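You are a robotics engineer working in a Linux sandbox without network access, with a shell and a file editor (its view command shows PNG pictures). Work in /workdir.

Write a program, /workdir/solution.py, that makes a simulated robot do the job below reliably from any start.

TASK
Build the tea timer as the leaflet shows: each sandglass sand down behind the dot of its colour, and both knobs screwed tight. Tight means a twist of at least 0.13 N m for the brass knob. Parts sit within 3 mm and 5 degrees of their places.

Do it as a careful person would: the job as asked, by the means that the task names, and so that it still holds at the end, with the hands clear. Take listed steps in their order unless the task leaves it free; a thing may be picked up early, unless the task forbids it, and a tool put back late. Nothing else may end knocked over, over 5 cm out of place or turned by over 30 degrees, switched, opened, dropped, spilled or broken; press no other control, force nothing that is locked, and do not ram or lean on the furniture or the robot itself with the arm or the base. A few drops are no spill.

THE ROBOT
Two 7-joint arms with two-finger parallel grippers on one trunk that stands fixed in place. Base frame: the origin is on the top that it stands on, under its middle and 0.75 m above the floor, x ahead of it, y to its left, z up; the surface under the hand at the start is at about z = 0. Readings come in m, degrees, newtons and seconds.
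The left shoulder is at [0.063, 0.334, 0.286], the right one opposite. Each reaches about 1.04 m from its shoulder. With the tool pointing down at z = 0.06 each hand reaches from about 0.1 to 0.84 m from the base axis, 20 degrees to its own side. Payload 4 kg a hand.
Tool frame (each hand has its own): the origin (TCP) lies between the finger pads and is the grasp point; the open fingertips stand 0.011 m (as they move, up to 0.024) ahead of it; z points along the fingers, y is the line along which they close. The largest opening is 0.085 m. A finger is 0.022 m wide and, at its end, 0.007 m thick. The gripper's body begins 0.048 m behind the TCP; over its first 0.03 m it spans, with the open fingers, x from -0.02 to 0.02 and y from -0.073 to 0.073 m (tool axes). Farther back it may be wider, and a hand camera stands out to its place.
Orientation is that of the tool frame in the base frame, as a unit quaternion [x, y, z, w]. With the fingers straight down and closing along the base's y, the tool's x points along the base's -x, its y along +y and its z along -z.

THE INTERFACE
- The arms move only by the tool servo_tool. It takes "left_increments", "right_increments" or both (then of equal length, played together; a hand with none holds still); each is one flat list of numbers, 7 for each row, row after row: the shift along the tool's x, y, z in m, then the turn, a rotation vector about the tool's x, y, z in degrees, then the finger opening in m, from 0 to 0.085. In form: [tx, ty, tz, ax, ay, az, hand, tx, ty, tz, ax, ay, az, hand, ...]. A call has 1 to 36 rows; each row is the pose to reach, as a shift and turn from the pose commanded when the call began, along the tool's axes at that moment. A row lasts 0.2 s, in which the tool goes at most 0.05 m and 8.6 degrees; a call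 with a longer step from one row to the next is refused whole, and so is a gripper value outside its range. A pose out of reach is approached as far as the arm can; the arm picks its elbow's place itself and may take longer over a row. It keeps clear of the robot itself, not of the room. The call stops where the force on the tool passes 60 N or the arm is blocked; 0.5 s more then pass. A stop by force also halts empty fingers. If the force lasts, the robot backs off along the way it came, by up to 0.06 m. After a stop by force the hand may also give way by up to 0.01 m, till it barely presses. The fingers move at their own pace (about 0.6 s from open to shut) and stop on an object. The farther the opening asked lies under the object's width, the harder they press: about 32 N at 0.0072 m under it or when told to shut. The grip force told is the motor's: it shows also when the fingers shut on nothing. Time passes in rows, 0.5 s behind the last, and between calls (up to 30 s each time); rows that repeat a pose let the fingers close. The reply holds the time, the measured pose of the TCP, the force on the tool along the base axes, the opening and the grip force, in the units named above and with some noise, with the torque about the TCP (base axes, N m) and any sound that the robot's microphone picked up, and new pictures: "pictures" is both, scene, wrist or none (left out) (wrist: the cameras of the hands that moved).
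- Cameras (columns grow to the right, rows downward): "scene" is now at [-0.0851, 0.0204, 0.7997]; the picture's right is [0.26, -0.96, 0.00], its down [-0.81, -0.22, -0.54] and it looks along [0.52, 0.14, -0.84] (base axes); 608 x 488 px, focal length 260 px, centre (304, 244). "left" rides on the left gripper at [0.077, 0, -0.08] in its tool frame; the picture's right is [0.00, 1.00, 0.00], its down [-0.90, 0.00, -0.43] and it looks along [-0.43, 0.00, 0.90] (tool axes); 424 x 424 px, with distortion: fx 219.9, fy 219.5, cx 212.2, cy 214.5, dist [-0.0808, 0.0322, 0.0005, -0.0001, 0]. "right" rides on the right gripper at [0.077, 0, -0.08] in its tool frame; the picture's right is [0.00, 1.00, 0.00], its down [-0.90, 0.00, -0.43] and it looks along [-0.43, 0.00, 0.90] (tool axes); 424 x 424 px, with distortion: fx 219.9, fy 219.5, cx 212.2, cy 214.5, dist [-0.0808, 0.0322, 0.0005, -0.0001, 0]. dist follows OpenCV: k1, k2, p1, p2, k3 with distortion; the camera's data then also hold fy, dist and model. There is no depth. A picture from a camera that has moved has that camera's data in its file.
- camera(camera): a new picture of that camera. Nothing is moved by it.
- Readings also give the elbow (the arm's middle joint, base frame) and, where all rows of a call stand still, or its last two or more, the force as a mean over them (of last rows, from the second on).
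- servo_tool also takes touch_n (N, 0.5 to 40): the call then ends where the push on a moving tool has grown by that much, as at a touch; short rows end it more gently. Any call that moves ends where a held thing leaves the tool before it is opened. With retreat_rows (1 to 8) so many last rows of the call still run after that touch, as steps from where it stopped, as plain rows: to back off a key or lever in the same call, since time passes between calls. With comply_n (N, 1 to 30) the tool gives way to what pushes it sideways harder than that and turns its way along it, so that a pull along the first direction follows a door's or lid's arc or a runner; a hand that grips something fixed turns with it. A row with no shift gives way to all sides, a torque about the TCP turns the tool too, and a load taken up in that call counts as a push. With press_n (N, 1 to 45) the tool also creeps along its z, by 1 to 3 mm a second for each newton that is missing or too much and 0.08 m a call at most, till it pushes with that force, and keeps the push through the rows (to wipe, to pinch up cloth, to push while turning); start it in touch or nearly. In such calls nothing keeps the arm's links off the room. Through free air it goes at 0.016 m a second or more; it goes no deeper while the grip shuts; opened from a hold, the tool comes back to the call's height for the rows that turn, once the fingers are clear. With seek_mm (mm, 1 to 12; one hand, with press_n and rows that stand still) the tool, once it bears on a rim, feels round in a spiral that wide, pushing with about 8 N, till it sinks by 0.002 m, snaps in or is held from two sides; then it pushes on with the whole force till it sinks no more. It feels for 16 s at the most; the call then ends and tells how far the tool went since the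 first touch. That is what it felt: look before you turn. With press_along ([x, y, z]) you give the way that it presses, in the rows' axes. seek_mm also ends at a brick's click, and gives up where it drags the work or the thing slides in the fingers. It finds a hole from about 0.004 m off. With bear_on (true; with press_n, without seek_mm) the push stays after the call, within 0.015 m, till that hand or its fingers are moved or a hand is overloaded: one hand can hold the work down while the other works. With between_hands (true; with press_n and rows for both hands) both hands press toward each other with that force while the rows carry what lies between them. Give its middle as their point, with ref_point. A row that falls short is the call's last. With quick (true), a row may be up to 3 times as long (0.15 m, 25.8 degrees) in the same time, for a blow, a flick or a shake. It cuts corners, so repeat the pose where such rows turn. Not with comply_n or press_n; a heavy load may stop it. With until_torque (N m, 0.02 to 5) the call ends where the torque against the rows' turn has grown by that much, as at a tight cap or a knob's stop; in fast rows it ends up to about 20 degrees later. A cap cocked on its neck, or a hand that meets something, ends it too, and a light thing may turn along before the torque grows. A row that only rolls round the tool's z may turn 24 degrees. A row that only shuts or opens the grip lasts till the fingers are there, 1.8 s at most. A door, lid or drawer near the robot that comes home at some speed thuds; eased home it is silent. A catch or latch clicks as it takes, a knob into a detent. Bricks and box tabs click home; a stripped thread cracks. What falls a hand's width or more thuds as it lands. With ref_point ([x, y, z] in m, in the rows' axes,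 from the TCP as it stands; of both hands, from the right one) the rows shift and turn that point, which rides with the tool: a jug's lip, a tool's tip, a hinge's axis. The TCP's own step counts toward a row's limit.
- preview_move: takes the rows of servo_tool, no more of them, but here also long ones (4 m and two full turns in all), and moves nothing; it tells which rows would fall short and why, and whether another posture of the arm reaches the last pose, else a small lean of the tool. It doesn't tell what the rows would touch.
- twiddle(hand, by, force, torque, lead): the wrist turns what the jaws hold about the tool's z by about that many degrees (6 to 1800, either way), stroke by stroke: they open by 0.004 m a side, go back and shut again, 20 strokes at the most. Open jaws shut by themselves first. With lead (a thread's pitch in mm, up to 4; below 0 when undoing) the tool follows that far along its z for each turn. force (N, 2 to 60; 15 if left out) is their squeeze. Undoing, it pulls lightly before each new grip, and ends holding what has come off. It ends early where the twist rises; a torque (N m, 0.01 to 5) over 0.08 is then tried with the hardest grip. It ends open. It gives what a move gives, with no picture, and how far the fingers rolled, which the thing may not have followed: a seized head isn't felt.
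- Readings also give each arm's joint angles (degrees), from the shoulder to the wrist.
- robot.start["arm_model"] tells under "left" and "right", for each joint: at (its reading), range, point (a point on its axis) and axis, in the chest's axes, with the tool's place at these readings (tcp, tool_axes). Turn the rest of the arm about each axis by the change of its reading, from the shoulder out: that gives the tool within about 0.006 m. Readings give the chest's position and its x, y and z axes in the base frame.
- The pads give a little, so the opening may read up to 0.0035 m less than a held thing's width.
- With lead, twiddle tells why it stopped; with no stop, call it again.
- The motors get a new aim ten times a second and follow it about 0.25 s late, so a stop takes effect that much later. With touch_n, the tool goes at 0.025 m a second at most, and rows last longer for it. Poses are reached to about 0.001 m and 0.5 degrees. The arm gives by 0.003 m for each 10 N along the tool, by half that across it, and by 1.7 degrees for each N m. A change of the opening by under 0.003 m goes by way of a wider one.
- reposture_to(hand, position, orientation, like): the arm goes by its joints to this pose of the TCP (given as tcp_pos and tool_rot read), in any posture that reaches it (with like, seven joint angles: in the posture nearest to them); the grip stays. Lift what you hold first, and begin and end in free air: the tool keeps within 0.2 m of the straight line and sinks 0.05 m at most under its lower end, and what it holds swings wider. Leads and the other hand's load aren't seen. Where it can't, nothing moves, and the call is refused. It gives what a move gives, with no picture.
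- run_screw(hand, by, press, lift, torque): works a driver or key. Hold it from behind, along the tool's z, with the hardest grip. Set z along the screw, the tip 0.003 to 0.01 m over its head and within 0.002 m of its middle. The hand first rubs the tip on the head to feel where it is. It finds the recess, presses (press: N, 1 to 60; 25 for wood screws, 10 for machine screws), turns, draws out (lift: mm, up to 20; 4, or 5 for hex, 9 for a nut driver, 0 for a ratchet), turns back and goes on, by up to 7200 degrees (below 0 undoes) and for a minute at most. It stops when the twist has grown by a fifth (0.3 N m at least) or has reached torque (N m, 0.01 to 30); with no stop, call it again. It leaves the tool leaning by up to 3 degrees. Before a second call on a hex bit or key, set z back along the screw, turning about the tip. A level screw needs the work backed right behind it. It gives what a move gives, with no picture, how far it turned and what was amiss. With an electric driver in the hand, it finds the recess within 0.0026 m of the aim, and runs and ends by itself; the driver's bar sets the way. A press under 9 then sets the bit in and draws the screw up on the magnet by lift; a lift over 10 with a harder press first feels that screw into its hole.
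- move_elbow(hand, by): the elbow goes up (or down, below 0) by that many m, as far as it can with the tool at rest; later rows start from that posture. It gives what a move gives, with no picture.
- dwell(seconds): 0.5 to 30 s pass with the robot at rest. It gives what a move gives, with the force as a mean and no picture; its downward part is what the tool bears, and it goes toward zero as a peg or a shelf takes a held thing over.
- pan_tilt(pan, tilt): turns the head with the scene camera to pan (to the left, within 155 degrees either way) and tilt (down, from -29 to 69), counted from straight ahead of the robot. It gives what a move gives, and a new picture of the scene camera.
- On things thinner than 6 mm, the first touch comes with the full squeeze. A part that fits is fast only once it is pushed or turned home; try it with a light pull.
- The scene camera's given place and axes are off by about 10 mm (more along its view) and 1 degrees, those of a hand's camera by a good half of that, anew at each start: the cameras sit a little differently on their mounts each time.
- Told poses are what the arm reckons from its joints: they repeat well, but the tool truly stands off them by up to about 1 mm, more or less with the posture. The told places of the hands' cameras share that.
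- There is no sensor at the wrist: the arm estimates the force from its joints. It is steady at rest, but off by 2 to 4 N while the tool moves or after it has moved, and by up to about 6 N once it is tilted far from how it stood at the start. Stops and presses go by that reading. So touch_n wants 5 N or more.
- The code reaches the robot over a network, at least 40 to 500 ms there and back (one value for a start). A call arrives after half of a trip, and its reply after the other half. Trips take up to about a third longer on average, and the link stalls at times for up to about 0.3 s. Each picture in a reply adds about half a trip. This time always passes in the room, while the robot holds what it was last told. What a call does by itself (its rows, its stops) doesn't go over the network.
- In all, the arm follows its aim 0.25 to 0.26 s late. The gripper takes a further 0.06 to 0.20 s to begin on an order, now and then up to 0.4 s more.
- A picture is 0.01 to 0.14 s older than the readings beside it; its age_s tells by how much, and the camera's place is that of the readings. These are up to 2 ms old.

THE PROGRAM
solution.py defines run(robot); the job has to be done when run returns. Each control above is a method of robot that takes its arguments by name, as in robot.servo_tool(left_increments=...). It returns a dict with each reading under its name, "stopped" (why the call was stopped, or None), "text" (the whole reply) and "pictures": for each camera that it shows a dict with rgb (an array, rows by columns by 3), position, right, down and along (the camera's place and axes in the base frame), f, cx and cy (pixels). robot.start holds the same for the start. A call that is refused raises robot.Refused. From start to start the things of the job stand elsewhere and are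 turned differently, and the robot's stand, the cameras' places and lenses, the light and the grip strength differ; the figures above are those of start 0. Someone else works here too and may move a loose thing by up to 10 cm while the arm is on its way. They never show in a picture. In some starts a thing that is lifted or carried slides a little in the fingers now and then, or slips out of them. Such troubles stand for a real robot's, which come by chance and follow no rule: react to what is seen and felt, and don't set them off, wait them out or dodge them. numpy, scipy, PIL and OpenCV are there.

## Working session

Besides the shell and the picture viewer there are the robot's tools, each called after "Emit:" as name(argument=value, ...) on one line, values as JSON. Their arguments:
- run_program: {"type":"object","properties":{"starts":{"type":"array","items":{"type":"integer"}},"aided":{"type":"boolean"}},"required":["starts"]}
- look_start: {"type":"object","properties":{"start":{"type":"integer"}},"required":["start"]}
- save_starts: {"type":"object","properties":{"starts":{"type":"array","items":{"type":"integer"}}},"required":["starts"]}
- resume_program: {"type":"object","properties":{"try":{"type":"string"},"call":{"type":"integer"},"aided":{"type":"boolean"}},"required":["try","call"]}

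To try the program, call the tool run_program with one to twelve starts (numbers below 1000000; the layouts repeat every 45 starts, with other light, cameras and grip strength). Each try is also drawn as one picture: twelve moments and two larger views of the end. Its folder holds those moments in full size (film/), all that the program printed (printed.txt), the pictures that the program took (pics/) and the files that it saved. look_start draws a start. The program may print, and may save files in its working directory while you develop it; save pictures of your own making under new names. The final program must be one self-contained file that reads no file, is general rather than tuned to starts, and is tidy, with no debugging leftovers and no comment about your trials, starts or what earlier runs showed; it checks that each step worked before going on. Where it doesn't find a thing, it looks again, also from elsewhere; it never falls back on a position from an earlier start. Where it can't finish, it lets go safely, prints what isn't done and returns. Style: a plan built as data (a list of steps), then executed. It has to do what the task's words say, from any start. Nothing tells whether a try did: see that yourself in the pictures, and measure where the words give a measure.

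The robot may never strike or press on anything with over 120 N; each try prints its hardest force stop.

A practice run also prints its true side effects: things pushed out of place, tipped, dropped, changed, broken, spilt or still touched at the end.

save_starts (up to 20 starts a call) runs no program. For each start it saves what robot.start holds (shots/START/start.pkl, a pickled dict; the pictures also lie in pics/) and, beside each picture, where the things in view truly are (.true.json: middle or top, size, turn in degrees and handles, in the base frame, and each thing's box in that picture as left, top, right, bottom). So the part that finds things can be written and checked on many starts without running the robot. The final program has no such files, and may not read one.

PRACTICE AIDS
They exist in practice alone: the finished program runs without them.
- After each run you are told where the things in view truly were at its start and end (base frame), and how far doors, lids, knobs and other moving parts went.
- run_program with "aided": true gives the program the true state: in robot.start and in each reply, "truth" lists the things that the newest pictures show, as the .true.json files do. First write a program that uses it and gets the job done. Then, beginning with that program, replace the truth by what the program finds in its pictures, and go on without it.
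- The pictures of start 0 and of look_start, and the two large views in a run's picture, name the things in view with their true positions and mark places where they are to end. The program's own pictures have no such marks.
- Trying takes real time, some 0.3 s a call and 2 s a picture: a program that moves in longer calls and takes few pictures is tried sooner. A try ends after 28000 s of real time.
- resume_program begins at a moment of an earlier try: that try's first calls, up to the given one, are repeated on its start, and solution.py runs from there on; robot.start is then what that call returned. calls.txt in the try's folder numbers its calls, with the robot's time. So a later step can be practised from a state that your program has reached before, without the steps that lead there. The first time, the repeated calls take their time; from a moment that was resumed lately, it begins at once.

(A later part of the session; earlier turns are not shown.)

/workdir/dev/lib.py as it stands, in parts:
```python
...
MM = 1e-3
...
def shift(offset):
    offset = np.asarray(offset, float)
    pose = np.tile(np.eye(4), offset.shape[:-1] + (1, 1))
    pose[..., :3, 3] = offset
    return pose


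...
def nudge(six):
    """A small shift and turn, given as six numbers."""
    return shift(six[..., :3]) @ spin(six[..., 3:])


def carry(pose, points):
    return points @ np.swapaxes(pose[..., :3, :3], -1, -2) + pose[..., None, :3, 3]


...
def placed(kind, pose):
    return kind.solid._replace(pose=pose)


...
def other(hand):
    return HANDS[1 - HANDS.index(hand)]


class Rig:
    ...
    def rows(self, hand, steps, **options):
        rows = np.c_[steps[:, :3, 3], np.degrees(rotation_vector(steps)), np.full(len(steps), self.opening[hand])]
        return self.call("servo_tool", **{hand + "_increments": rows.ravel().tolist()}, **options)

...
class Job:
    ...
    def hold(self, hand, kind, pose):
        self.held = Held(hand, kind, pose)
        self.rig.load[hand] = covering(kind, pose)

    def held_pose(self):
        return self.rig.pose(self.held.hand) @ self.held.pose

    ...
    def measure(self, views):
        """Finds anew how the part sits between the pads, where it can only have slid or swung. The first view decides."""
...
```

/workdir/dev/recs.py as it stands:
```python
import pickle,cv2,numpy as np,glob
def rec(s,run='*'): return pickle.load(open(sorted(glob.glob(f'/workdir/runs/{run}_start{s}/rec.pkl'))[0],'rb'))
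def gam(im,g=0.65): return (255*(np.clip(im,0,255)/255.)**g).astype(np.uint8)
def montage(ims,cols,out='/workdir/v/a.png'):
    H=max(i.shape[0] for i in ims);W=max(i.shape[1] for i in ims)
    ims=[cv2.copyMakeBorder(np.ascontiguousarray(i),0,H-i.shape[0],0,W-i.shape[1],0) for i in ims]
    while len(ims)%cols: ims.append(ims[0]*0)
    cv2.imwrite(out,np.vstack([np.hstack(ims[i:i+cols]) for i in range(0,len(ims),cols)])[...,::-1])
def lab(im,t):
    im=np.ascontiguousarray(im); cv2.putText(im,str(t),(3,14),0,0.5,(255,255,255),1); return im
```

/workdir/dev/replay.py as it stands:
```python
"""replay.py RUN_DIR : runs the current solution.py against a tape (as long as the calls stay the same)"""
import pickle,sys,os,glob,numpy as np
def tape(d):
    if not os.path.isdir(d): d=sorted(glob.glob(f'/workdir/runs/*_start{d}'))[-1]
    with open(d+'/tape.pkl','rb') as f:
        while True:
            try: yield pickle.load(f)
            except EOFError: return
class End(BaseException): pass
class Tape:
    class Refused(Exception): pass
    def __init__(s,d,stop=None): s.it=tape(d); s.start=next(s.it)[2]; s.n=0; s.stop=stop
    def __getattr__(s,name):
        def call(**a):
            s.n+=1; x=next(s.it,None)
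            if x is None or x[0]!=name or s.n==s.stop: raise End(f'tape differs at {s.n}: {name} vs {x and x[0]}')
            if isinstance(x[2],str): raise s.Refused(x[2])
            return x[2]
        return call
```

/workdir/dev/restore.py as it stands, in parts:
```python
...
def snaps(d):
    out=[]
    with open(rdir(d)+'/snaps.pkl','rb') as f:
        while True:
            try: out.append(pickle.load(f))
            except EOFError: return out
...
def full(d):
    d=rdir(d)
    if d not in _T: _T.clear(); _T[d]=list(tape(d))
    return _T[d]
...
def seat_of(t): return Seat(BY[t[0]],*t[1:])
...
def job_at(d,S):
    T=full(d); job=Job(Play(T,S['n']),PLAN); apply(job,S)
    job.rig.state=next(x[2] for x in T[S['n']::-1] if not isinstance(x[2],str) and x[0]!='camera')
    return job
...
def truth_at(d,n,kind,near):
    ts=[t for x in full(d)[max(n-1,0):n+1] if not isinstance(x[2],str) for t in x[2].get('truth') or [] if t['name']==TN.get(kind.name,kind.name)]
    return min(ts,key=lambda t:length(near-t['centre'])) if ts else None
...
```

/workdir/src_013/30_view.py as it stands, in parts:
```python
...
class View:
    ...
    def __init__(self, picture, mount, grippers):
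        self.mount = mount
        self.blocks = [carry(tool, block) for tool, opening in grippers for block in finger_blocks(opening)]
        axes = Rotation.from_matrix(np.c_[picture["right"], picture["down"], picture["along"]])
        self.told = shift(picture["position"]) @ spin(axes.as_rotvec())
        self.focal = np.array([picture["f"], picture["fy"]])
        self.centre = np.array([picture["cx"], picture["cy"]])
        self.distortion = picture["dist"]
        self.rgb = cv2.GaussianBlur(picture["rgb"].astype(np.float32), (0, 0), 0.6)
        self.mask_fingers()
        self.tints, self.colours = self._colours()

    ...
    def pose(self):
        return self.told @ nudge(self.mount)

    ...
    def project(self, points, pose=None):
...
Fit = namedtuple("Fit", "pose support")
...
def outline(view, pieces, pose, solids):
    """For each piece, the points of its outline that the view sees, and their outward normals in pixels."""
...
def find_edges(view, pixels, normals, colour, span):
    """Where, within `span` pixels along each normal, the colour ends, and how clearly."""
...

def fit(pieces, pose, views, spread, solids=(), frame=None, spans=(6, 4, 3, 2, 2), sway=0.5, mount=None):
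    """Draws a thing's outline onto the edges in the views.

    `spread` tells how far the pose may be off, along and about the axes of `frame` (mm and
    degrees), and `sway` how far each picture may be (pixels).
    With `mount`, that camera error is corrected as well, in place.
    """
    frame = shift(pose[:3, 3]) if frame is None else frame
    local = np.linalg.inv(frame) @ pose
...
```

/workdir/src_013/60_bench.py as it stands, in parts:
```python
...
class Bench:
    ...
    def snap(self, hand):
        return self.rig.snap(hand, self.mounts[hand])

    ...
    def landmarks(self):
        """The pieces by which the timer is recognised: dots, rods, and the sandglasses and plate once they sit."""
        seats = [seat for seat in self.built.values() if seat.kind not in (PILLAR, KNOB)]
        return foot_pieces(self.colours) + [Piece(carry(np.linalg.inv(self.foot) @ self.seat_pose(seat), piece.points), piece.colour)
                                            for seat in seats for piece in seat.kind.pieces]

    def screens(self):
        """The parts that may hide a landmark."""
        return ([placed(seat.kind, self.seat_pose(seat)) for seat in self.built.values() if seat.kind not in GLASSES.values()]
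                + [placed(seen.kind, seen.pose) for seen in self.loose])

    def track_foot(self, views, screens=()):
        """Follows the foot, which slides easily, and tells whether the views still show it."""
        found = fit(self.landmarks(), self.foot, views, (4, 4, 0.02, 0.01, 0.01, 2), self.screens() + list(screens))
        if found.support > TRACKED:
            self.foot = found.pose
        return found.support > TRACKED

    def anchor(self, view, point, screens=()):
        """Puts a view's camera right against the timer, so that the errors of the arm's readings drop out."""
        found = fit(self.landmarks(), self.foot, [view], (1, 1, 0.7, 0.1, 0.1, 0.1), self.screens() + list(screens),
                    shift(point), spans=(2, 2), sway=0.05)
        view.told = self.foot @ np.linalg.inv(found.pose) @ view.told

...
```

View /workdir/v/a.png

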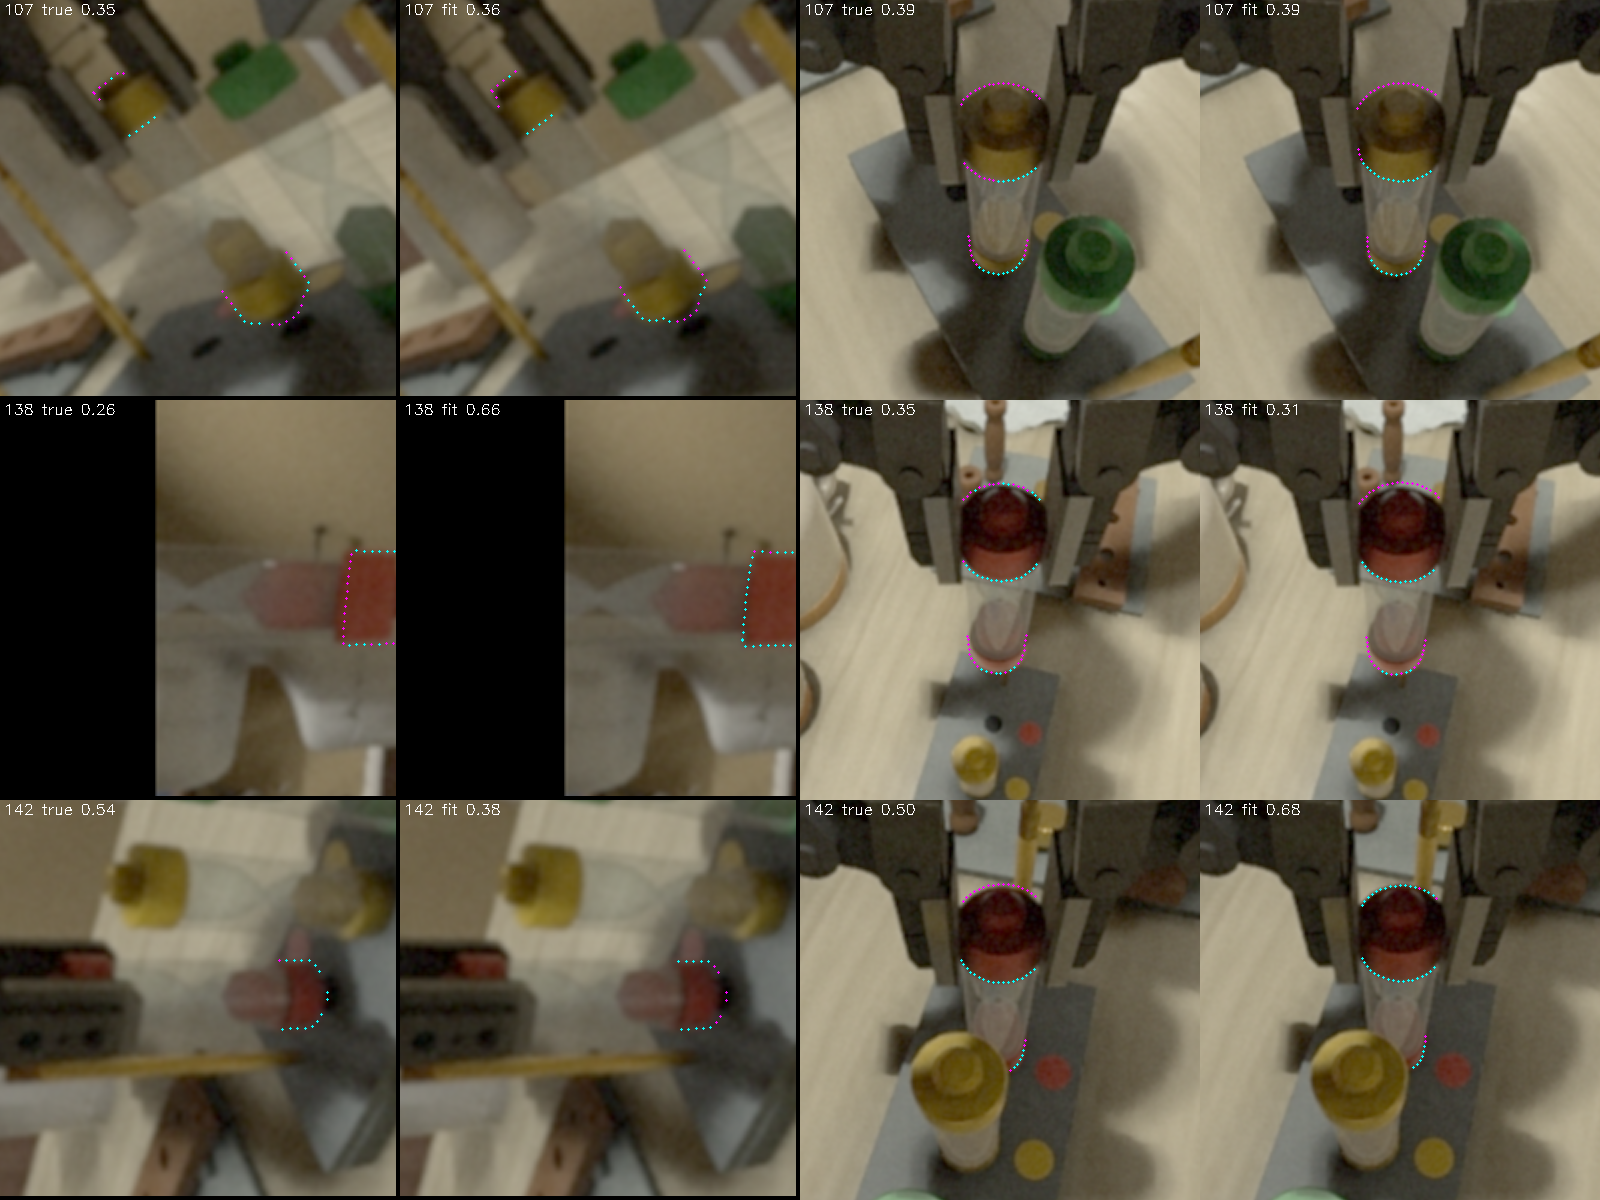

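```bash
cd /workdir && grep -v "gauge\|review\|calib" runs/013_start17/log.txt | cut -c1-330 | tail -42; grep -A30 -m1 twiddle runs/013_start2/log.txt | cut -c1-200
```

```text
[102 t263] picked left open 0.0237 grip 26.5 in hand [11.5  0.1 49. ] [-19.5  -0.  -53.9]
[116 t287]   lower True -1.4 F [1.  2.1 1.1] at [243.6 -97.1  65.1]
[120 t293]   let go [242.6 -98.1  64.9]
[122 t293] seated True 0.72 [-0.1  0.6 -0.5] err[ 0.1  1.7 -0.4] tilt 2/0 foot [244.2 -97. ] 1.0 s0.81
[131 t315] choose red sandglass [199.2 180.6  56.1] right 1.5 lean 20 open 42
[142 t341] picked right open 0.0237 grip 21.1 in hand [11.9  0.1 49.6] [-19.6   0.3 -53.8]
[156 t368]   lower True -0.7 F [ 1.3 -0.2 -0.2] at [ 245.1 -136.5   65.8]
[160 t374]   let go [ 244.1 -138.1   63. ]
[162 t374] seated True 0.66 [-1.6 -0.5 -1.2] err[-0.4  0.3 -1.2] tilt 1/0 foot [244.2 -97.2] 1.4 s0.63
[173 t400] choose pillar [ 289.5 -278.5   48.7] left 0.5 lean 0 open 38
[185 t427] picked left open 0.0185 grip 18.9 in hand [ 0.8 -0.1 41.2] [  0.   -0.1 -57.3]
[199 t456]   lower True 1.9 F [ 0.8 -0.3  2.1] at [243.8 -25.7  68.4]
[203 t462]   let go [242.8 -23.5  65.5]
[205 t462] seated False 0.67 [-0.2  2.1 -3.4] err[-1.5  1.9 -3.4] tilt 1/0 foot [243.4 -97.2] 0.5 s0.59
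[217 t487] seated True 0.76 [ 0.6 -0.5 -1.2] err[-0.4  0.1 -1.1] tilt 0/0 foot [244.4 -96.4] 1.1 s0.68
[226 t512] choose pillar [ 308.2 -361.    48.4] left 1.8 lean 20 open 38
[240 t543] picked left open 0.0196 grip 21.7 in hand [-11.1   0.1  41.8] [ 19.7   0.1 -53.8]
[253 t566]   lower True 47.7 F [0.4 0.5 0. ] at [ 245.3 -169.6  114.2]
[254 t567]   PRESS {} F [-2.1  1.5  2.7] at [ 245.4 -169.8  107.6]
[255 t571]   lower True 6.1 F [-1.7  1.8  0.3] at [ 245.8 -170.5   72.6]
[265 t587]   lower True 61.6 F [0.  1.3 1.1] at [ 247.1 -172.6  128.1]
[266 t594] STOP servo_tool stopped in row 4 (left hand): it sank and bears again, or is held from two sides; the commanded pose is now the measured one
[266 t594] TXT stopped in row 4 (left hand): it sank and bears again, or is held from two sides; the commanded pose is now the measured one
[266 t594]   PRESS {'seek_mm': 2} F [ 0.5 -0.4  1.7] at [ 246.5 -171.5   65.8]
[267 t596]   lower True -0.7 F [ 0.2 -0.4  2. ] at [ 246.7 -171.6   65.8]
[271 t601]   let go [ 246.8 -171.3   65. ]
[273 t601] seated True 0.5 [ 1.1  1.  -1.4] err[-0.2 -0.1 -1.4] tilt 0/0 foot [ 242.1 -100.2] 2.9 s0.63
[283 t630] choose top plate [ 184.5 -348.6   19.2] left 8.5 lean 30 open 58
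[294 t660] picked left open 0.04 grip 23.0 in hand [-52.2  -0.7  49.1] [-28.3   0.2 -49.8]
[295 t660] REFUSED reposture_to it found no way there; nothing moved
[295 t660] RAISE call reposture_to was refused: it found no way there; nothing moved
[298 t666] REFUSED reposture_to it found no way there; nothing moved
[298 t666] RAISE call reposture_to was refused: it found no way there; nothing moved
[300 t670] REFUSED reposture_to it found no way there; nothing moved
[300 t670] RAISE call reposture_to was refused: it found no way there; nothing moved
[302 t672] REFUSED reposture_to it found no way there; nothing moved
[302 t672] RAISE call reposture_to was refused: it found no way there; nothing moved
[302 t672] RAISE put_aside there is no place to put the top plate down
[302 t672] RAISE put_aside there is no place to put the top plate down
[302 t672] RAISE put_aside there is no place to put the top plate down
[302 t672] RAISE put_aside there is no place to put the top plate down
[302 t672] RAISE put_aside there is no place to put the top plate down
[381 t911] twiddle 720.0 None [293.7  72.9 149.3] foot [293.3  -0.3] 0.5 s0.59
[383 t917] TXT left hand out of reach, approached as far as the arm can: row 17 (row 17: joint 6, 7 at its end (1 is at the shoulder); short by 0.002 m and 8.0 degrees)
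[383 t917]   slide off [ -1.5   0.5 -10.6] [   8.8   80.6 -125.   112.3   65.6  117.5  175.1]
[385 t919] TXT left hand out of reach, approached as far as the arm can: row 1 (row 1: joint 6, 7 at its end (1 is at the shoulder); short by 0.003 m and 7.0 degrees)
[385 t919]   slide off [-3.7  0.1 19.6] [   9.    80.5 -125.   112.4   65.5  117.5  175.3]
[386 t920] TXT left hand out of reach, approached as far as the arm can: row 1 (row 1: joint 6, 7 at its end (1 is at the shoulder); short by 0.003 m and 3.0 degrees)
[386 t920]   slide off [-4.6  0.2 48.6] [   9.1   80.6 -125.   112.6   65.5  117.4  175.5]
[387 t923] STOP twiddle the jaws are shut, and hold nothing
[387 t923] twiddle 0.0 the jaws are shut, and hold nothing [289.3  72.5 199.6] foot [294.7   0.2] 0.8 s0.54
[388 t924] TXT left hand out of reach, approached as far as the arm can: row 2 (row 2: joint 6, 7 at its end (1 is at the shoulder); short by 0.015 m and 0.0 degrees)
[388 t924]   slide off [ -1.7   0.3 -15.2] [   9.1   78.7 -125.7  111.2   63.9  117.7  175.2]
[389 t926] TXT left hand out of reach, approached as far as the arm can: row 1 (row 1: joint 6, 7 at its end (1 is at the shoulder); short by 0.002 m and 7.0 degrees)
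[389 t926]   slide off [-7.6  0.1  3.2] [   9.4   78.5 -125.7  111.6   64.   117.7  175.2]
[389 t926] RAISE tighten the knob does not come tight: the jaws are shut, and hold nothing
[397 t999] twiddle 720.0 None [293.5 -72.5 150.4] foot [295.2   0.3] 0.6 s0.88
[403 t1062] twiddle 720.0 None [292.3 -71.4 149.7] foot [294.   -0.1] -0.3 s0.87
[405 t1068] TXT right hand out of reach, approached as far as the arm can: row 16 (row 16: joint 6, 7 at its end (1 is at the shoulder); short by 0.002 m and 7.0 degrees)
[405 t1068]   slide off [ -0.9  -1.7 -11.6] [  92.5   78.1  128.6  115.   -59.7  117.4 -175.3]
[407 t1070] TXT right hand out of reach, approached as far as the arm can: row 1 (row 1: joint 6, 7 at its end (1 is at the shoulder); short by 0.002 m and 7.0 degrees)
[407 t1070]   slide off [ 0.2 -2.1 18.8] [  92.4   78.   128.6  115.1  -59.6  117.4 -175.5]
[408 t1071] TXT right hand out of reach, approached as far as the arm can: row 1 (row 1: joint 6, 7 at its end (1 is at the shoulder); short by 0.003 m and 3.0 degrees)
[408 t1071]   slide off [-0.  -3.  47.6] [  92.3   78.1  128.5  115.3  -59.6  117.3 -175.3]
[409 t1074] STOP twiddle the jaws are shut, and hold nothing
[409 t1074] twiddle 0.0 the jaws are shut, and hold nothing [292.5 -75.2 199.2] foot [293.6  -0.8] -0.9 s0.71
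[410 t1075] TXT right hand out of reach, approached as far as the arm can: row 2 (row 2: joint 6, 7 at its end (1 is at the shoulder); short by 0.015 m and 0.0 degrees)
[410 t1075]   slide off [  0.4  -1.8 -15.5] [  92.2   76.1  129.5  114.2  -58.2  117.7 -175.1]
[411 t1076] TXT right hand out of reach, approached as far as the arm can: row 1 (row 1: joint 6, 7 at its end (1 is at the shoulder); short by 0.002 m and 7.0 degrees)
[411 t1076]   slide off [ 0.2 -5.7  2.4] [  92.2   76.1  129.5  114.3  -58.1  117.6 -174.9]
[411 t1076] RAISE tighten the knob does not come tight: the jaws are shut, and hold nothing
[419 t1148] twiddle 720.0 None [294.4  73.8 148.8] foot [292.2   0.3] -0.8 s0.61
[425 t1209] twiddle 720.0 None [294.6  73.6 150.1] foot [292.    1.2] -1.0 s0.61
```

```bash
cd /workdir && cat dev/kinsim.py dev/fake.py dev/t22.py dev/draw.py
```

```text
"""kinsim.py starts : the whole plan on a kinematic stand-in with perfect sight (start+100: lying parts the other way round)"""
import lib; from lib import *
import sys,pickle,truth,time
np.set_printoptions(precision=2,suppress=True,linewidth=200)
KN={'turned pillar':PILLAR,'walnut top plate':PLATE,'brass knob':KNOB,**{k.name:k for k in GLASSES.values()}}
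class Fake:
    class Refused(Exception): pass
    def __init__(s,n):
        s.start=pickle.load(open(f'/workdir/shots/{n%100}/start.pkl','rb')); s.st=dict(s.start); s.arms={h:Arm(h,s.start) for h in HANDS}; s.calls=0; s.foot=shift(truth.foot(n%100))
        T=[]; s.parts=[]; s.held=None; s.tw=0
        for t in truth.things(n%100):
            if t['name'] in KN and not any(length(np.array(t['centre'])-u['centre'])<0.005 for u in T): T.append(t)
        for t in T:
            k=KN[t['name']]; P=shift(t['centre'])
            s.parts.append([k,P@turn(Z,t['yaw']) if k is PLATE else P if t['tilt']<10 else P@turn(Z,t['yaw']+(90 if n<100 else -90))@turn(Y,t['tilt'])])
    def tool(s,h): return s.arms[h].frames(np.array(s.st[h+'_joint angles']))[2]
    def put(s,h,q):
        T=s.arms[h].frames(q)[2]; s.st=dict(s.st); s.calls+=1
        s.st.update({h+'_joint angles':list(q),h+'_tcp_pos':list(T[:3,3]),h+'_tool_rot':list(Rotation.from_matrix(T[:3,:3]).as_quat()),'stopped':None})
        if s.held and s.held[0]==h: s.held[1][1]=T@s.held[2]
        return s.st
    def reposture_to(s,hand,position,orientation,like):
        s.st['time_s']+=np.abs(np.array(like)-s.st[hand+'_joint angles']).max()/20+.7; return s.put(hand,np.array(like))
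    def servo_tool(s,**a):
        h='left' if 'left_increments' in a else 'right'; r=np.array(a[h+'_increments']).reshape(-1,7); q=np.array(s.st[h+'_joint angles'])
        P=s.tool(h)@nudge(np.c_[r[:,:3],np.radians(r[:,3:6])]); s.st['time_s']+=.2*len(r)+.7; o=r[-1,6]
        if s.held and s.held[0]==h:
            k=s.held[1][0]
            if o>k.width:
                p=s.held[1]; s.held=(other(h),p,np.linalg.inv(s.tool(other(h)))@p[1]) if s.st[other(h)+'_opening']==k.width else None
            else:
                o=k.width
                if 'touch_n' in a: P=P[:max(1,(lowest(k,P@s.held[2])>0).sum())]
        else:
            for p in s.parts:
                if o<p[0].width and distance(carry(s.tool(h),np.array([[0,0,0.018]])),[placed(*p)])[0]<0.001: s.held=s.held or (h,p,np.linalg.inv(s.tool(h))@p[1]); o=p[0].width
        s.st[h+'_opening']=o; Q=s.arms[h].follow(q,P)
        if (np.minimum(Q-s.arms[h].low,s.arms[h].high-Q)<2).any(): out.append('LIMIT')
        return s.put(h,Q[-1])
    def twiddle(s,hand,**a):
        s.tw+=1; s.servo_tool(**{hand+'_increments':[v for i in range(1,7) for v in(0,0,0,0,0,24*i,0.041)]}); s.st['stopped']='torque asked for' if s.tw%2==0 else None; return s.st
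class V:
    def __init__(s,T): s.c=carry(T,CAMERA[None])[0]
    def ray(s,p): return unit(p-s.c)
Rig.snap=lambda s,h,m:V(s.pose(h))
lib.fit=lambda pieces,pose,*a,**k:Fit(pose,1.0)
lib.borne_out=lambda *a:1.0
lib.spot_foot=lambda *a:(1,F.foot,GLASS_COLOURS)
lib.calibrate=lambda *a:Fit(F.foot,1)
Bench.anchor=lambda *a:None
for k in KINDS: k.sign=no_sign
def review(s,views,centre,span,guess=None):
    if len(views)<3: out.append(f'v{len(views)}')
    ps=[Sighting(k,P,1.0) for k,P in F.parts if not(F.held and F.held[1][1] is P) and distance(P[:3,3]*(1,1,0),s.timer())>0]
    s.loose=ps; return sorted(ps,key=lambda p:length(p.pose[:3,3]-centre))
Bench.review=review
def lower(s,seat): s.rig.slide(s.held.hand,s.aim(seat,seat.height))
Job.lower=lower
def wrap(cls,n,after):
    raw=getattr(cls,n)
    def f(s,*a,**k): r=raw(s,*a,**k); after(s,r,*a); return r
    setattr(cls,n,f)
wrap(Job,'pick',lambda s,r,p,v,k:out.append(f"| {p.kind.name[:2]} {k.hand[0]}{angle(k.way.pose[:3,2],-p.pose[:3,2]):.0f}:{k.cost:.1f}"))
wrap(Job,'meeting',lambda s,r,g:out.append(f"PASS {r[0].cost:.1f}+{r[1].cost:.1f}"))
def watched(s,r,seat):
    h=s.held.hand; c=V(s.rig.pose(other(h))).c; t=s.bench.seat_pose(seat._replace(height=lowest(seat.kind,shift(Z*seat.entry))+0.01))[:3,3]; ray=unit(t-c)
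    out.append(f"w{length(t-c)*100:.0f}/{angle(ray,-Z):.0f}/{min(angle(ray*(1,1,0),s.rig.pose(h)[:3,1]*k) for k in(1,-1)):.0f}")
wrap(Job,'bring',watched)
rr=Rig.route
def route(s,h,g):
    try: return rr(s,h,g)
    except NoWay: out.append('NOROUTE'); raise
Rig.route=route
lib.print=lambda t:out.append('['+t+']') if 'built' not in t else 0
if __name__=='__main__':
  for n in map(int,sys.argv[1:]):
    F=Fake(n); out=[]; t0=time.time(); run(F); print(n,' '.join(out)[:900],f"|| {F.calls}c {F.st['time_s']:.0f}s {time.time()-t0:.0f}cpu",flush=True)
"""kinematic stand-in for the robot, for offline checks"""
import pickle,numpy as np,sys
sys.path.insert(0,'/workdir'); import truth
import solution as S
from scipy.spatial.transform import Rotation
class Fake:
    class Refused(Exception): pass
    def __init__(s,n):
        s.start=pickle.load(open(f'/workdir/shots/{n}/start.pkl','rb')); s.start['truth']=truth.things(n)
        s.st=dict(s.start); s.arms={h:S.Arm(h,s.start) for h in S.HANDS}; s.calls=0
    def put(s,h,q):
        T=s.arms[h].frames(q)[2]; s.st=dict(s.st); s.calls+=1
        s.st.update({h+'_joint angles':list(q),h+'_tcp_pos':list(T[:3,3]),h+'_tool_rot':list(Rotation.from_matrix(T[:3,:3]).as_quat()),'stopped':None}); return s.st
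    def reposture_to(s,hand,position,orientation,like):
        s.st['time_s']+=np.abs(np.array(like)-s.st[hand+'_joint angles']).max()/20+.7; return s.put(hand,np.array(like))
    def servo_tool(s,**a):
        h='left' if 'left_increments' in a else 'right'; r=np.array(a[h+'_increments']).reshape(-1,7); q=np.array(s.st[h+'_joint angles'])
        P=s.arms[h].frames(q)[2]@S.nudge(np.c_[r[:,:3],np.radians(r[:,3:6])]); s.st['time_s']+=.2*len(r)+.7; s.st[h+'_opening']=r[-1,6]
        return s.put(h,s.arms[h].follow(q,P)[-1])
    def camera(s,camera): return {'pictures':s.start['pictures']}
if __name__=='__main__':
    import os; os.chdir('/tmp')
    for n in sys.argv[1:]: print('==',n); f=Fake(int(n)); S.run(f); print(f.calls)
from lib import *
from replay import tape
import sys
np.set_printoptions(precision=2,suppress=True,linewidth=200)
class R:
    class Refused(Exception): pass
for d in sys.argv[1:]:
  it=tape(d); r=R(); r.start=next(it)[2]; rig=Rig(r,lambda:[]); rows=[]
  for n,x in enumerate(it,1):
    if x[0]=='reposture_to':
        h=x[1]['hand']; a=rig.arms[h]; q0=rig.joints(h); q1=np.array(x[1]['like']); line=np.linspace(q0,q1,30); b=hand_balls(rig.state[h+'_opening'])
        g=[a.gaps(line,b,s) for s in(rig.stand[:3]+rig.stand[4:],rig.stand[3:4],rig.arms[other(h)].solids(rig.joints(other(h))),[])]
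        tr=a.frames(line)[2][:,:3,3]; L=np.linspace(tr[0],tr[-1],30)
        rows.append((n,isinstance(x[2],str),*[v.min() for v in g],length(tr-L).max(),min(tr[0,2],tr[-1,2])-tr[:,2].min(),np.abs(line[:,5]).min(),abs(q1[5]),np.abs(q1-q0).max(), 0 if isinstance(x[2],str) else np.abs(np.array(x[2][h+'_joint angles'])-q1).max()))
    if not isinstance(x[2],str) and 'left_tcp_pos' in x[2]: rig.state=x[2]
  A=np.array(rows,float); ok=A[A[:,1]==0]; print(d,len(ok),'stand head other own stray sink minj6 j6 span miss'); print(np.percentile(ok[:,2:],[0,1,5,50,95,100],axis=0)); print(A[A[:,1]==1][:14,[0,*range(2,11)]])
from lib import *
from recs import montage,lab
def draw(rig,arms,solids,t=''):
    """arms: list of (hand,joints,colour); top view (x up, y left) and front view"""
    ims=[]
    for ax in(0,1):
        im=np.full((420,560,3),255,np.uint8); sc=400
        P=(lambda p:(int(280-p[1]*sc),int(340-p[0]*sc))) if ax==0 else (lambda p:(int(280-p[1]*sc),int(400-p[2]*sc)))
        for so in solids:
            if np.max(so.half)>0.9 and so.pose[2,3]<0: continue
            c=np.array(list(itertools.product((-1,1),repeat=3)))*so.half
            ring=np.array([(np.cos(a),np.sin(a),0) for a in np.arange(0,6.28,0.4)])*so.radius
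            pts=carry(so.pose,(c[:,None]+ring).reshape(-1,3))
            cv2.polylines(im,[cv2.convexHull(np.array([P(p) for p in pts]))],True,(150,150,150),max(1,int(2*so.pad*sc)))
        for h,q,col in arms:
            pts,_,tool=rig.arms[h].frames(q); L=link_centres(pts[1],pts[3],pts[5]); b=hand_balls(0.05)
            for p,r in zip(np.vstack([L,carry(tool,b[:,:3])]),np.r_[LINK_RADII,b[:,3]]): cv2.circle(im,P(p),int(r*sc),col,1)
            cv2.polylines(im,[np.array([P(p) for p in(pts[1],pts[3],pts[5],tool[:3,3])])],False,col,2)
        ims.append(im)
    im=np.vstack(ims); cv2.putText(im,t,(3,14),0,0.45,(0,0,0),1); return im
```

```bash
cd /workdir/dev && python t22.py 17; cat > tx.py <<'EOF'
"""tx.py START from to : calls of a tape, in short"""
from restore import *
T=full(sys.argv[1])
for n in range(int(sys.argv[2]),int(sys.argv[3])+1):
    name,a,r=T[n]
    if name=='camera': print(n,'camera',a['camera']); continue
    h=a.get('hand') or ('left' if 'left_increments' in a else 'right')
    o={k:(np.round(v,2).tolist() if k not in('hand',) else v) for k,v in a.items() if 'incr' not in k and k not in('position','orientation','hand')}
    if name=='servo_tool': rows=np.array(a[h+'_increments']).reshape(-1,7); o['rows']=len(rows); o['last']=(rows[-1]*[1e3,1e3,1e3,1,1,1,1e3]).round(1).tolist()
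    if isinstance(r,str): print(n,name,h,o,'REFUSED'); continue
    print(n,name[:6],h[0],o,f"t{r['time_s']:.0f}",np.array(r[h+'_tcp_pos'])*1000,'F',np.array(r[h+'_ft_force']),'q',np.round(r[h+'_joint angles']).astype(int),round(r[h+'_opening']*1000,1),(r['stopped'] or '')[:100])
EOF
python tx.py 17 252 256; python tx.py 17 293 297;  python tx.py 2 378 383; python tx.py 2 394 405
```

```text
252 servo_ l {'touch_n': 6, 'rows': 11, 'last': [-2.6, 1.1, 10.4, -0.1, -1.7, -0.1, 10.5]} t561 [ 246.  -167.5  211.6] F [-0.4 -0.4  1. ] q [ 88  26  33  99 -34  47  52] 19.6 
253 servo_ l {'touch_n': 6, 'rows': 34, 'last': [-32.3, -0.5, 93.9, 0.2, 0.1, 0.1, 10.5]} t566 [ 245.4 -166.7  156.5] F [0.4 0.5 0. ] q [ 84  30  28 104 -39  38  58] 19.6 stopped in row 21 (left hand): the force on the tool changed by as much as was asked; the commanded 
254 servo_ l {'press_n': 8, 'press_along': [-0.33, -0.01, 0.94], 'rows': 4, 'last': [0.0, 0.0, 0.0, 0.0, 0.0, 0.0, 10.5]} t567 [ 245.3 -166.9  149.9] F [-2.1  1.5  2.7] q [ 83  30  27 104 -39  37  58] 19.6 
255 servo_ l {'touch_n': 6, 'rows': 13, 'last': [-11.4, -0.8, 35.9, 0.0, 0.1, 0.0, 10.5]} t571 [ 245.7 -167.6  114.9] F [-1.7  1.8  0.3] q [ 80  34  23 106 -43  32  62] 19.6 stopped in row 13 (left hand): the force on the tool changed by as much as was asked; the commanded 
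256 camera right
293 servo_ l {'rows': 6, 'last': [-9.9, 0.1, -17.4, -0.0, 0.0, -0.0, 31.0]} t658 [ 169.  -280.4   57.1] F [-0.1 -1.4 -1.1] q [ 50  58 -52 101 -84 -40 -79] 40.0 
294 servo_ l {'rows': 3, 'last': [-24.8, 0.3, -43.4, -0.0, 0.0, -0.0, 31.0]} t660 [ 169.  -280.7  106.3] F [-0.4 -1.2  0.3] q [ 48  54 -56 100 -94 -42 -71] 40.0 
295 reposture_to left {'like': [28.76, 31.22, -28.43, 69.9, -52.74, 14.61, -62.85]} REFUSED
296 servo_ l {'touch_n': 10, 'rows': 10, 'last': [-24.7, 0.2, -43.5, 0.0, -0.0, 0.0, 31.0]} t663 [ 168.6 -280.8  156.6] F [ 0.1 -0.5 -0.1] q [  46   50  -60   97 -102  -46  -63] 40.0 
297 repost l {'like': [48.91, 41.5, -59.09, 92.33, -108.68, -81.35, -39.01]} t666 [ 287.1 -161.2  238.1] F [ 1.7 -0.7 -0.5] q [  50   40  -56   92 -110  -79  -39] 40.0 
378 camera left
379 servo_ l {'rows': 2, 'last': [-0.3, 1.1, 29.5, 0.1, -0.1, 0.5, 38.7]} t859 [292.3  71.8 181.5] F [-0.4 -2.4 -0.6] q [ 46  15  -2 115   1  50 -48] 39.3 
380 servo_ l {'touch_n': 7, 'rows': 11, 'last': [0.6, 0.0, 30.4, -0.2, 0.1, 0.0, 38.7]} t862 [293.   71.7 150.8] F [ 1.5 -1.8 -0.1] q [ 46  18  -2 118   1  44 -48] 39.3 
381 twiddl l {'by': 720, 'force': 15, 'torque': 0.2, 'lead': 1.0} t911 [293.7  72.9 149.3] F [ 0.9 -2.8  0. ] q [  4  31 -60 116  34  52  98] 40.9 
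382 servo_ l {'rows': 2, 'last': [0.0, 0.0, -30.0, 0.0, 0.0, 0.0, 40.9]} t913 [294.5  73.  180.1] F [-0.1 -2.4  0.7] q [  1  28 -64 114  30  57 102] 40.9 
383 servo_ l {'rows': 23, 'last': [2.0, -1.2, -31.0, -1.0, 0.1, 179.2, 40.9]} t917 [291.3  72.4 200.5] F [-0.9 -2.8  1.4] q [   9   81 -125  112   66  118  175] 40.9 
394 camera right
395 servo_ r {'rows': 2, 'last': [-0.1, 0.2, 29.4, 0.1, 0.0, 0.2, 38.7]} t944 [296.7 -72.2 181.3] F [-0.5 -0.8  0.4] q [ 45  15  -3 115   1  50  41] 38.9 
396 servo_ r {'touch_n': 7, 'rows': 11, 'last': [0.6, -0.7, 30.1, 0.0, -0.1, 0.0, 38.7]} t947 [295.2 -70.9 151.4] F [-0.6 -0.5  1.1] q [ 45  18  -3 118   1  44  41] 38.9 
397 twiddl r {'by': 720, 'force': 15, 'torque': 0.2, 'lead': 1.0} t999 [293.5 -72.5 150.4] F [ 0.5 -0.4 -0.1] q [  91   26   59  120  -29   50 -106] 40.3 
398 servo_ r {'rows': 2, 'last': [0.0, -0.0, -30.0, 0.0, 0.0, -0.0, 40.3]} t1000 [293.7 -72.2 180.7] F [ 1.1  0.4 -0.2] q [  94   22   62  117  -24   55 -110] 40.3 
399 servo_ r {'rows': 23, 'last': [-0.7, -2.3, -30.5, -0.1, -0.0, -180.0, 40.3]} t1006 [295.6 -71.3 211.1] F [ 0.3  0.  -0.3] q [ 66  12  22 112  -6  56  49] 40.3 
400 camera right
401 servo_ r {'rows': 2, 'last': [-0.5, -1.9, 29.9, 0.1, 0.2, 1.2, 40.3]} t1008 [293.9 -72.3 181.1] F [-0.1  0.   2.2] q [ 65  15  22 116  -8  51  50] 40.3 
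402 servo_ r {'touch_n': 7, 'rows': 10, 'last': [0.3, 0.1, 29.9, -0.5, -0.1, -0.5, 40.3]} t1011 [293.5 -71.9 150.8] F [-0.2 -1.4  1.2] q [ 64  18  21 119  -9  44  51] 40.3 
403 twiddl r {'by': 720, 'force': 15, 'torque': 0.2, 'lead': 1.0} t1062 [292.3 -71.4 149.7] F [-0.1 -0.9  1.6] q [  93   26   61  120  -30   51 -106] 39.6 
404 servo_ r {'rows': 2, 'last': [0.0, -0.0, -30.0, -0.0, -0.0, -0.0, 39.6]} t1063 [292.2 -71.4 179.8] F [ 0.6  0.8 -0.4] q [  96   23   64  117  -25   55 -110] 39.6 
405 servo_ r {'rows': 23, 'last': [0.6, -1.6, -31.4, -0.3, 0.2, 179.9, 39.6]} t1068 [292.8 -73.6 199.6] F [0.1 0.  1.6] q [  92   78  129  115  -60  117 -175] 39.6 Traceback (most recent call last):
  File "/workdir/dev/t22.py", line 12, in <module>
    g=[a.gaps(line,b,s) for s in(rig.stand[:3]+rig.stand[4:],rig.stand[3:4],rig.arms[other(h)].solids(rig.joints(other(h))),[])]
                                                                            ~~~~~~~~~~~~~~~~~~~~~~~~~^^^^^^^^^^^^^^^^^^^^^^
TypeError: Arm.solids() missing 1 required positional argument: 'opening'
```

```bash
cd /workdir/dev && sed -i "s/solids(rig.joints(other(h)))/solids(rig.joints(other(h)),0.085)/" t22.py && python t22.py 17; python tx.py 17 297 302; for s in 2 4 11 29; do grep -c REFUSED ../runs/013_start$s/log.txt; done; grep -h REFUSED ../runs/01[12]*/log.txt | sort | uniq -c | sort -rn | cut -c1-200 | head -5
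```

```text
17 118 stand head other own stray sink minj6 j6 span miss
[[  0.01   0.06   0.01   0.08   0.     0.     0.71  11.21   7.37   0.1 ]
 [  0.02   0.07   0.02   0.08   0.     0.    14.46  31.56   7.78   0.16]
 [  0.04   0.08   0.03   0.09   0.     0.    40.32  47.53   9.07   0.19]
 [  0.05   0.14   0.12   0.18   0.03   0.    65.05  72.94  38.88   1.03]
 [  0.05   0.2    0.19   0.21   0.11   0.    84.33  98.32 134.2    4.36]
 [  0.05   0.22   0.2    0.22   0.11   0.01  97.9  105.48 266.56  11.76]]
[[295.     0.01   0.22   0.03   0.22   0.09   0.     0.92  14.61  56.71]
 [298.     0.05   0.18   0.1    0.19   0.09   0.     0.04   2.79  82.09]
 [300.     0.05   0.15   0.11   0.19   0.09   0.     1.33   1.62  85.32]
 [302.     0.05   0.12   0.08   0.18   0.1    0.     0.53   0.53  87.47]]
297 repost l {'like': [48.91, 41.5, -59.09, 92.33, -108.68, -81.35, -39.01]} t666 [ 287.1 -161.2  238.1] F [ 1.7 -0.7 -0.5] q [  50   40  -56   92 -110  -79  -39] 40.0 
298 reposture_to left {'like': [45.97, 32.84, -29.53, 84.09, -57.7, 2.79, -40.61]} REFUSED
299 servo_ l {'touch_n': 10, 'rows': 11, 'last': [-6.6, 27.8, -41.0, 0.0, 0.0, -0.0, 31.0]} t670 [ 287.1 -161.4  287.6] F [1.7 1.6 0. ] q [  49   37  -59   88 -113  -84  -32] 40.0 
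300 reposture_to left {'like': [45.97, 30.64, -29.44, 81.67, -60.06, 1.62, -37.36]} REFUSED
301 servo_ l {'touch_n': 10, 'rows': 10, 'last': [-6.6, 27.8, -41.0, -0.0, 0.0, -0.0, 31.0]} t672 [ 287.2 -161.5  338. ] F [ 1.6  0.4 -1.9] q [  49   34  -60   81 -116  -88  -26] 40.0 
302 reposture_to left {'like': [45.97, 29.19, -29.94, 78.57, -61.46, -0.53, -34.16]} REFUSED
0
0
0
0
      1 [981 t2119] REFUSED reposture_to it found no way there; nothing moved
      1 [940 t2026] REFUSED reposture_to it found no way there; nothing moved
      1 [939 t2026] REFUSED reposture_to it found no way there; nothing moved
      1 [938 t2026] REFUSED reposture_to it found no way there; nothing moved
      1 [937 t2026] REFUSED reposture_to it found no way there; nothing moved
```

```bash
cd /workdir && python - <<'EOF'
import re
p='src/30_view.py'; s=open(p).read()
old=s[s.index('def fit('):]
new='''def fit(pieces, pose, views, spread, solids=(), frame=None, spans=(6, 4, 3, 2, 2), mount=None):
    """Draws a thing's outline onto the edges in the views.

    `spread` tells how far the pose may be off, along and about the axes of `frame` (mm and
    degrees). With `mount`, that camera error is corrected as well, in place.
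    """
    frame = shift(pose[:3, 3]) if frame is None else frame
    local = np.linalg.inv(frame) @ pose
    mount_spread = np.zeros(6) if mount is None else np.repeat([6.0, 0.5], 3)
    scale = np.r_[spread, mount_spread] * np.tile(np.repeat([MM, np.radians(1)], 3), 2)
    state = np.zeros(12 + 3 * len(views))  # the thing's pose, the mount, each camera's sway
    if mount is not None:
        state[6:12] = mount / scale[6:]
    trials = np.vstack([np.zeros(15), np.eye(15) * 1e-3])
    support = 0.0
    for span in spans:
        slopes, gaps, weights = [], [], []
        for number, view in enumerate(views):
            used = np.r_[:12, 12 + 3 * number:15 + 3 * number]
            values = (state[used] + trials) * np.r_[scale, np.full(3, view.sway)]
            poses = shift(values[:, 12:]) @ frame @ nudge(values[:, :6]) @ local
            cameras = view.told @ nudge(values[:, 6:12]) if view.mount is mount else view.pose
            for points, normals, colour in outline(view, pieces, poses[0], solids):
                pixels = view.project(carry(poses, points), cameras)
                edges, clear = find_edges(view, pixels[0], normals, colour, span)
                slopes.append(np.zeros((len(points), len(state))))
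                slopes[-1][:, used] = np.sum((pixels[1:] - pixels[0]) * normals, -1).T / 1e-3
                gaps.append(np.sum((edges - pixels[0]) * normals, -1))
                weights.append(clear)
        if not slopes:
            return Fit(pose, 0.0)
        slopes, gaps, weights = np.vstack(slopes), np.concatenate(gaps), np.concatenate(weights)
        step = np.zeros(len(state))
        for _ in range(5):
            robust = slopes.T * (weights / (1 + ((gaps - slopes @ step) / (0.3 * span + 0.1)) ** 2) ** 2)
            step = np.linalg.solve(robust @ slopes + np.eye(len(state)), robust @ gaps - state)
        state += step
        support = np.sum(weights / (1 + ((gaps - slopes @ step) / 1.2) ** 4)) / (len(gaps) + 10)
        if mount is not None:
            mount[:] = state[6:12] * scale[6:]
    return Fit(frame @ nudge(state[:6] * scale[:6]) @ local, support)


def borne_out(pieces, pose, view, solids):
    """The share of a thing's outline that one view bears out."""
    return fit(pieces, pose, [view], np.full(6, 1e-3), solids, spans=(3, 2)).support


'''
s=s.replace(old,new)
s=s.replace('''        self.mount = mount
''','''        self.mount = mount
        self.sway = 0.5 * MM  # how far the camera may be from where it is reckoned to be
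''')
open(p,'w').write(s)
p='src/60_bench.py'; s=open(p).read()
s=s.replace('''        found = fit(self.landmarks(), self.foot, [view], (1, 1, 0.7, 0.1, 0.1, 0.1), self.screens() + list(screens),
                    shift(point), spans=(2, 2), sway=0.05)
''','''        view.sway = 0.2 * MM
        found = fit(self.landmarks(), self.foot, [view], (1, 1, 0.7, 0.1, 0.1, 0.1), self.screens() + list(screens),
                    shift(point), spans=(2, 2))
''')
open(p,'w').write(s)
EOF
cat > dev/t31.py <<'EOF'
"""offline evaluation of measure() variants over all gauges of runs"""
from restore import *
import importlib
def cases(d):
    SS=snaps(d); grasp=None
    for i,S in enumerate(SS):
        if S['name']=='bring' and (i==0 or SS[i-1]['name']=='insert'): grasp=S['held'][2]
        if S['name']=='gauge': yield S,grasp
def prep(d):
    out=[]
    for S,grasp in cases(d):
        job=job_at(d,S); seat=seat_of(S['seat']); b=job.bench; hand,kind=job.held[:2]
        job.hold(hand,kind,grasp)
        views=[b.snap(other(hand)),b.snap(hand)]; screens=[placed(kind,job.held_pose())]
        b.track_foot(views,screens)
        t=truth_at(d,S['n']+2,kind,job.held_pose()[:3,3]); ft=[t for x in full(d)[S['n']+1:S['n']+3] for t in x[2]['truth'] if 'foot' in t['name'] or 'base' in t['name']]
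        out.append((d,S['n'],job,seat,views,screens,t,ft[0] if ft else None))
    return out
if __name__=='__main__':
    C=prep(sys.argv[1]); print(C[0][-1]); print(set(t['name'] for x in full(sys.argv[1])[:100] if not isinstance(x[2],str) for t in x[2].get('truth') or []))
EOF
python build.py dev/x_log.py; cd dev; python t31.py 29
```

```text
1574 lines
{'name': 'slate timer foot', 'centre': [0.295, 0.0, 0.065], 'size': [0.18, 0.08, 0.131], 'yaw': -90.0, 'tilt': 0, 'foot_top_z': [0.0, 0.131]}
{'kettle switch', 'sandglass board', 'kettle cord', 'kettle lid button', 'yellow sandglass', 'mobile phone', 'kettle lid', 'turned pillar', 'walnut top plate', 'electric kettle', 'earbud case', 'red sandglass', 'tea timer leaflet', 'top desk drawer', 'earbud case lid', 'stoneware cup', 'lipstick', 'cleaning cloth', 'kettle base', 'pillar board', 'slate timer foot', 'green sandglass', 'brass knob'}
```

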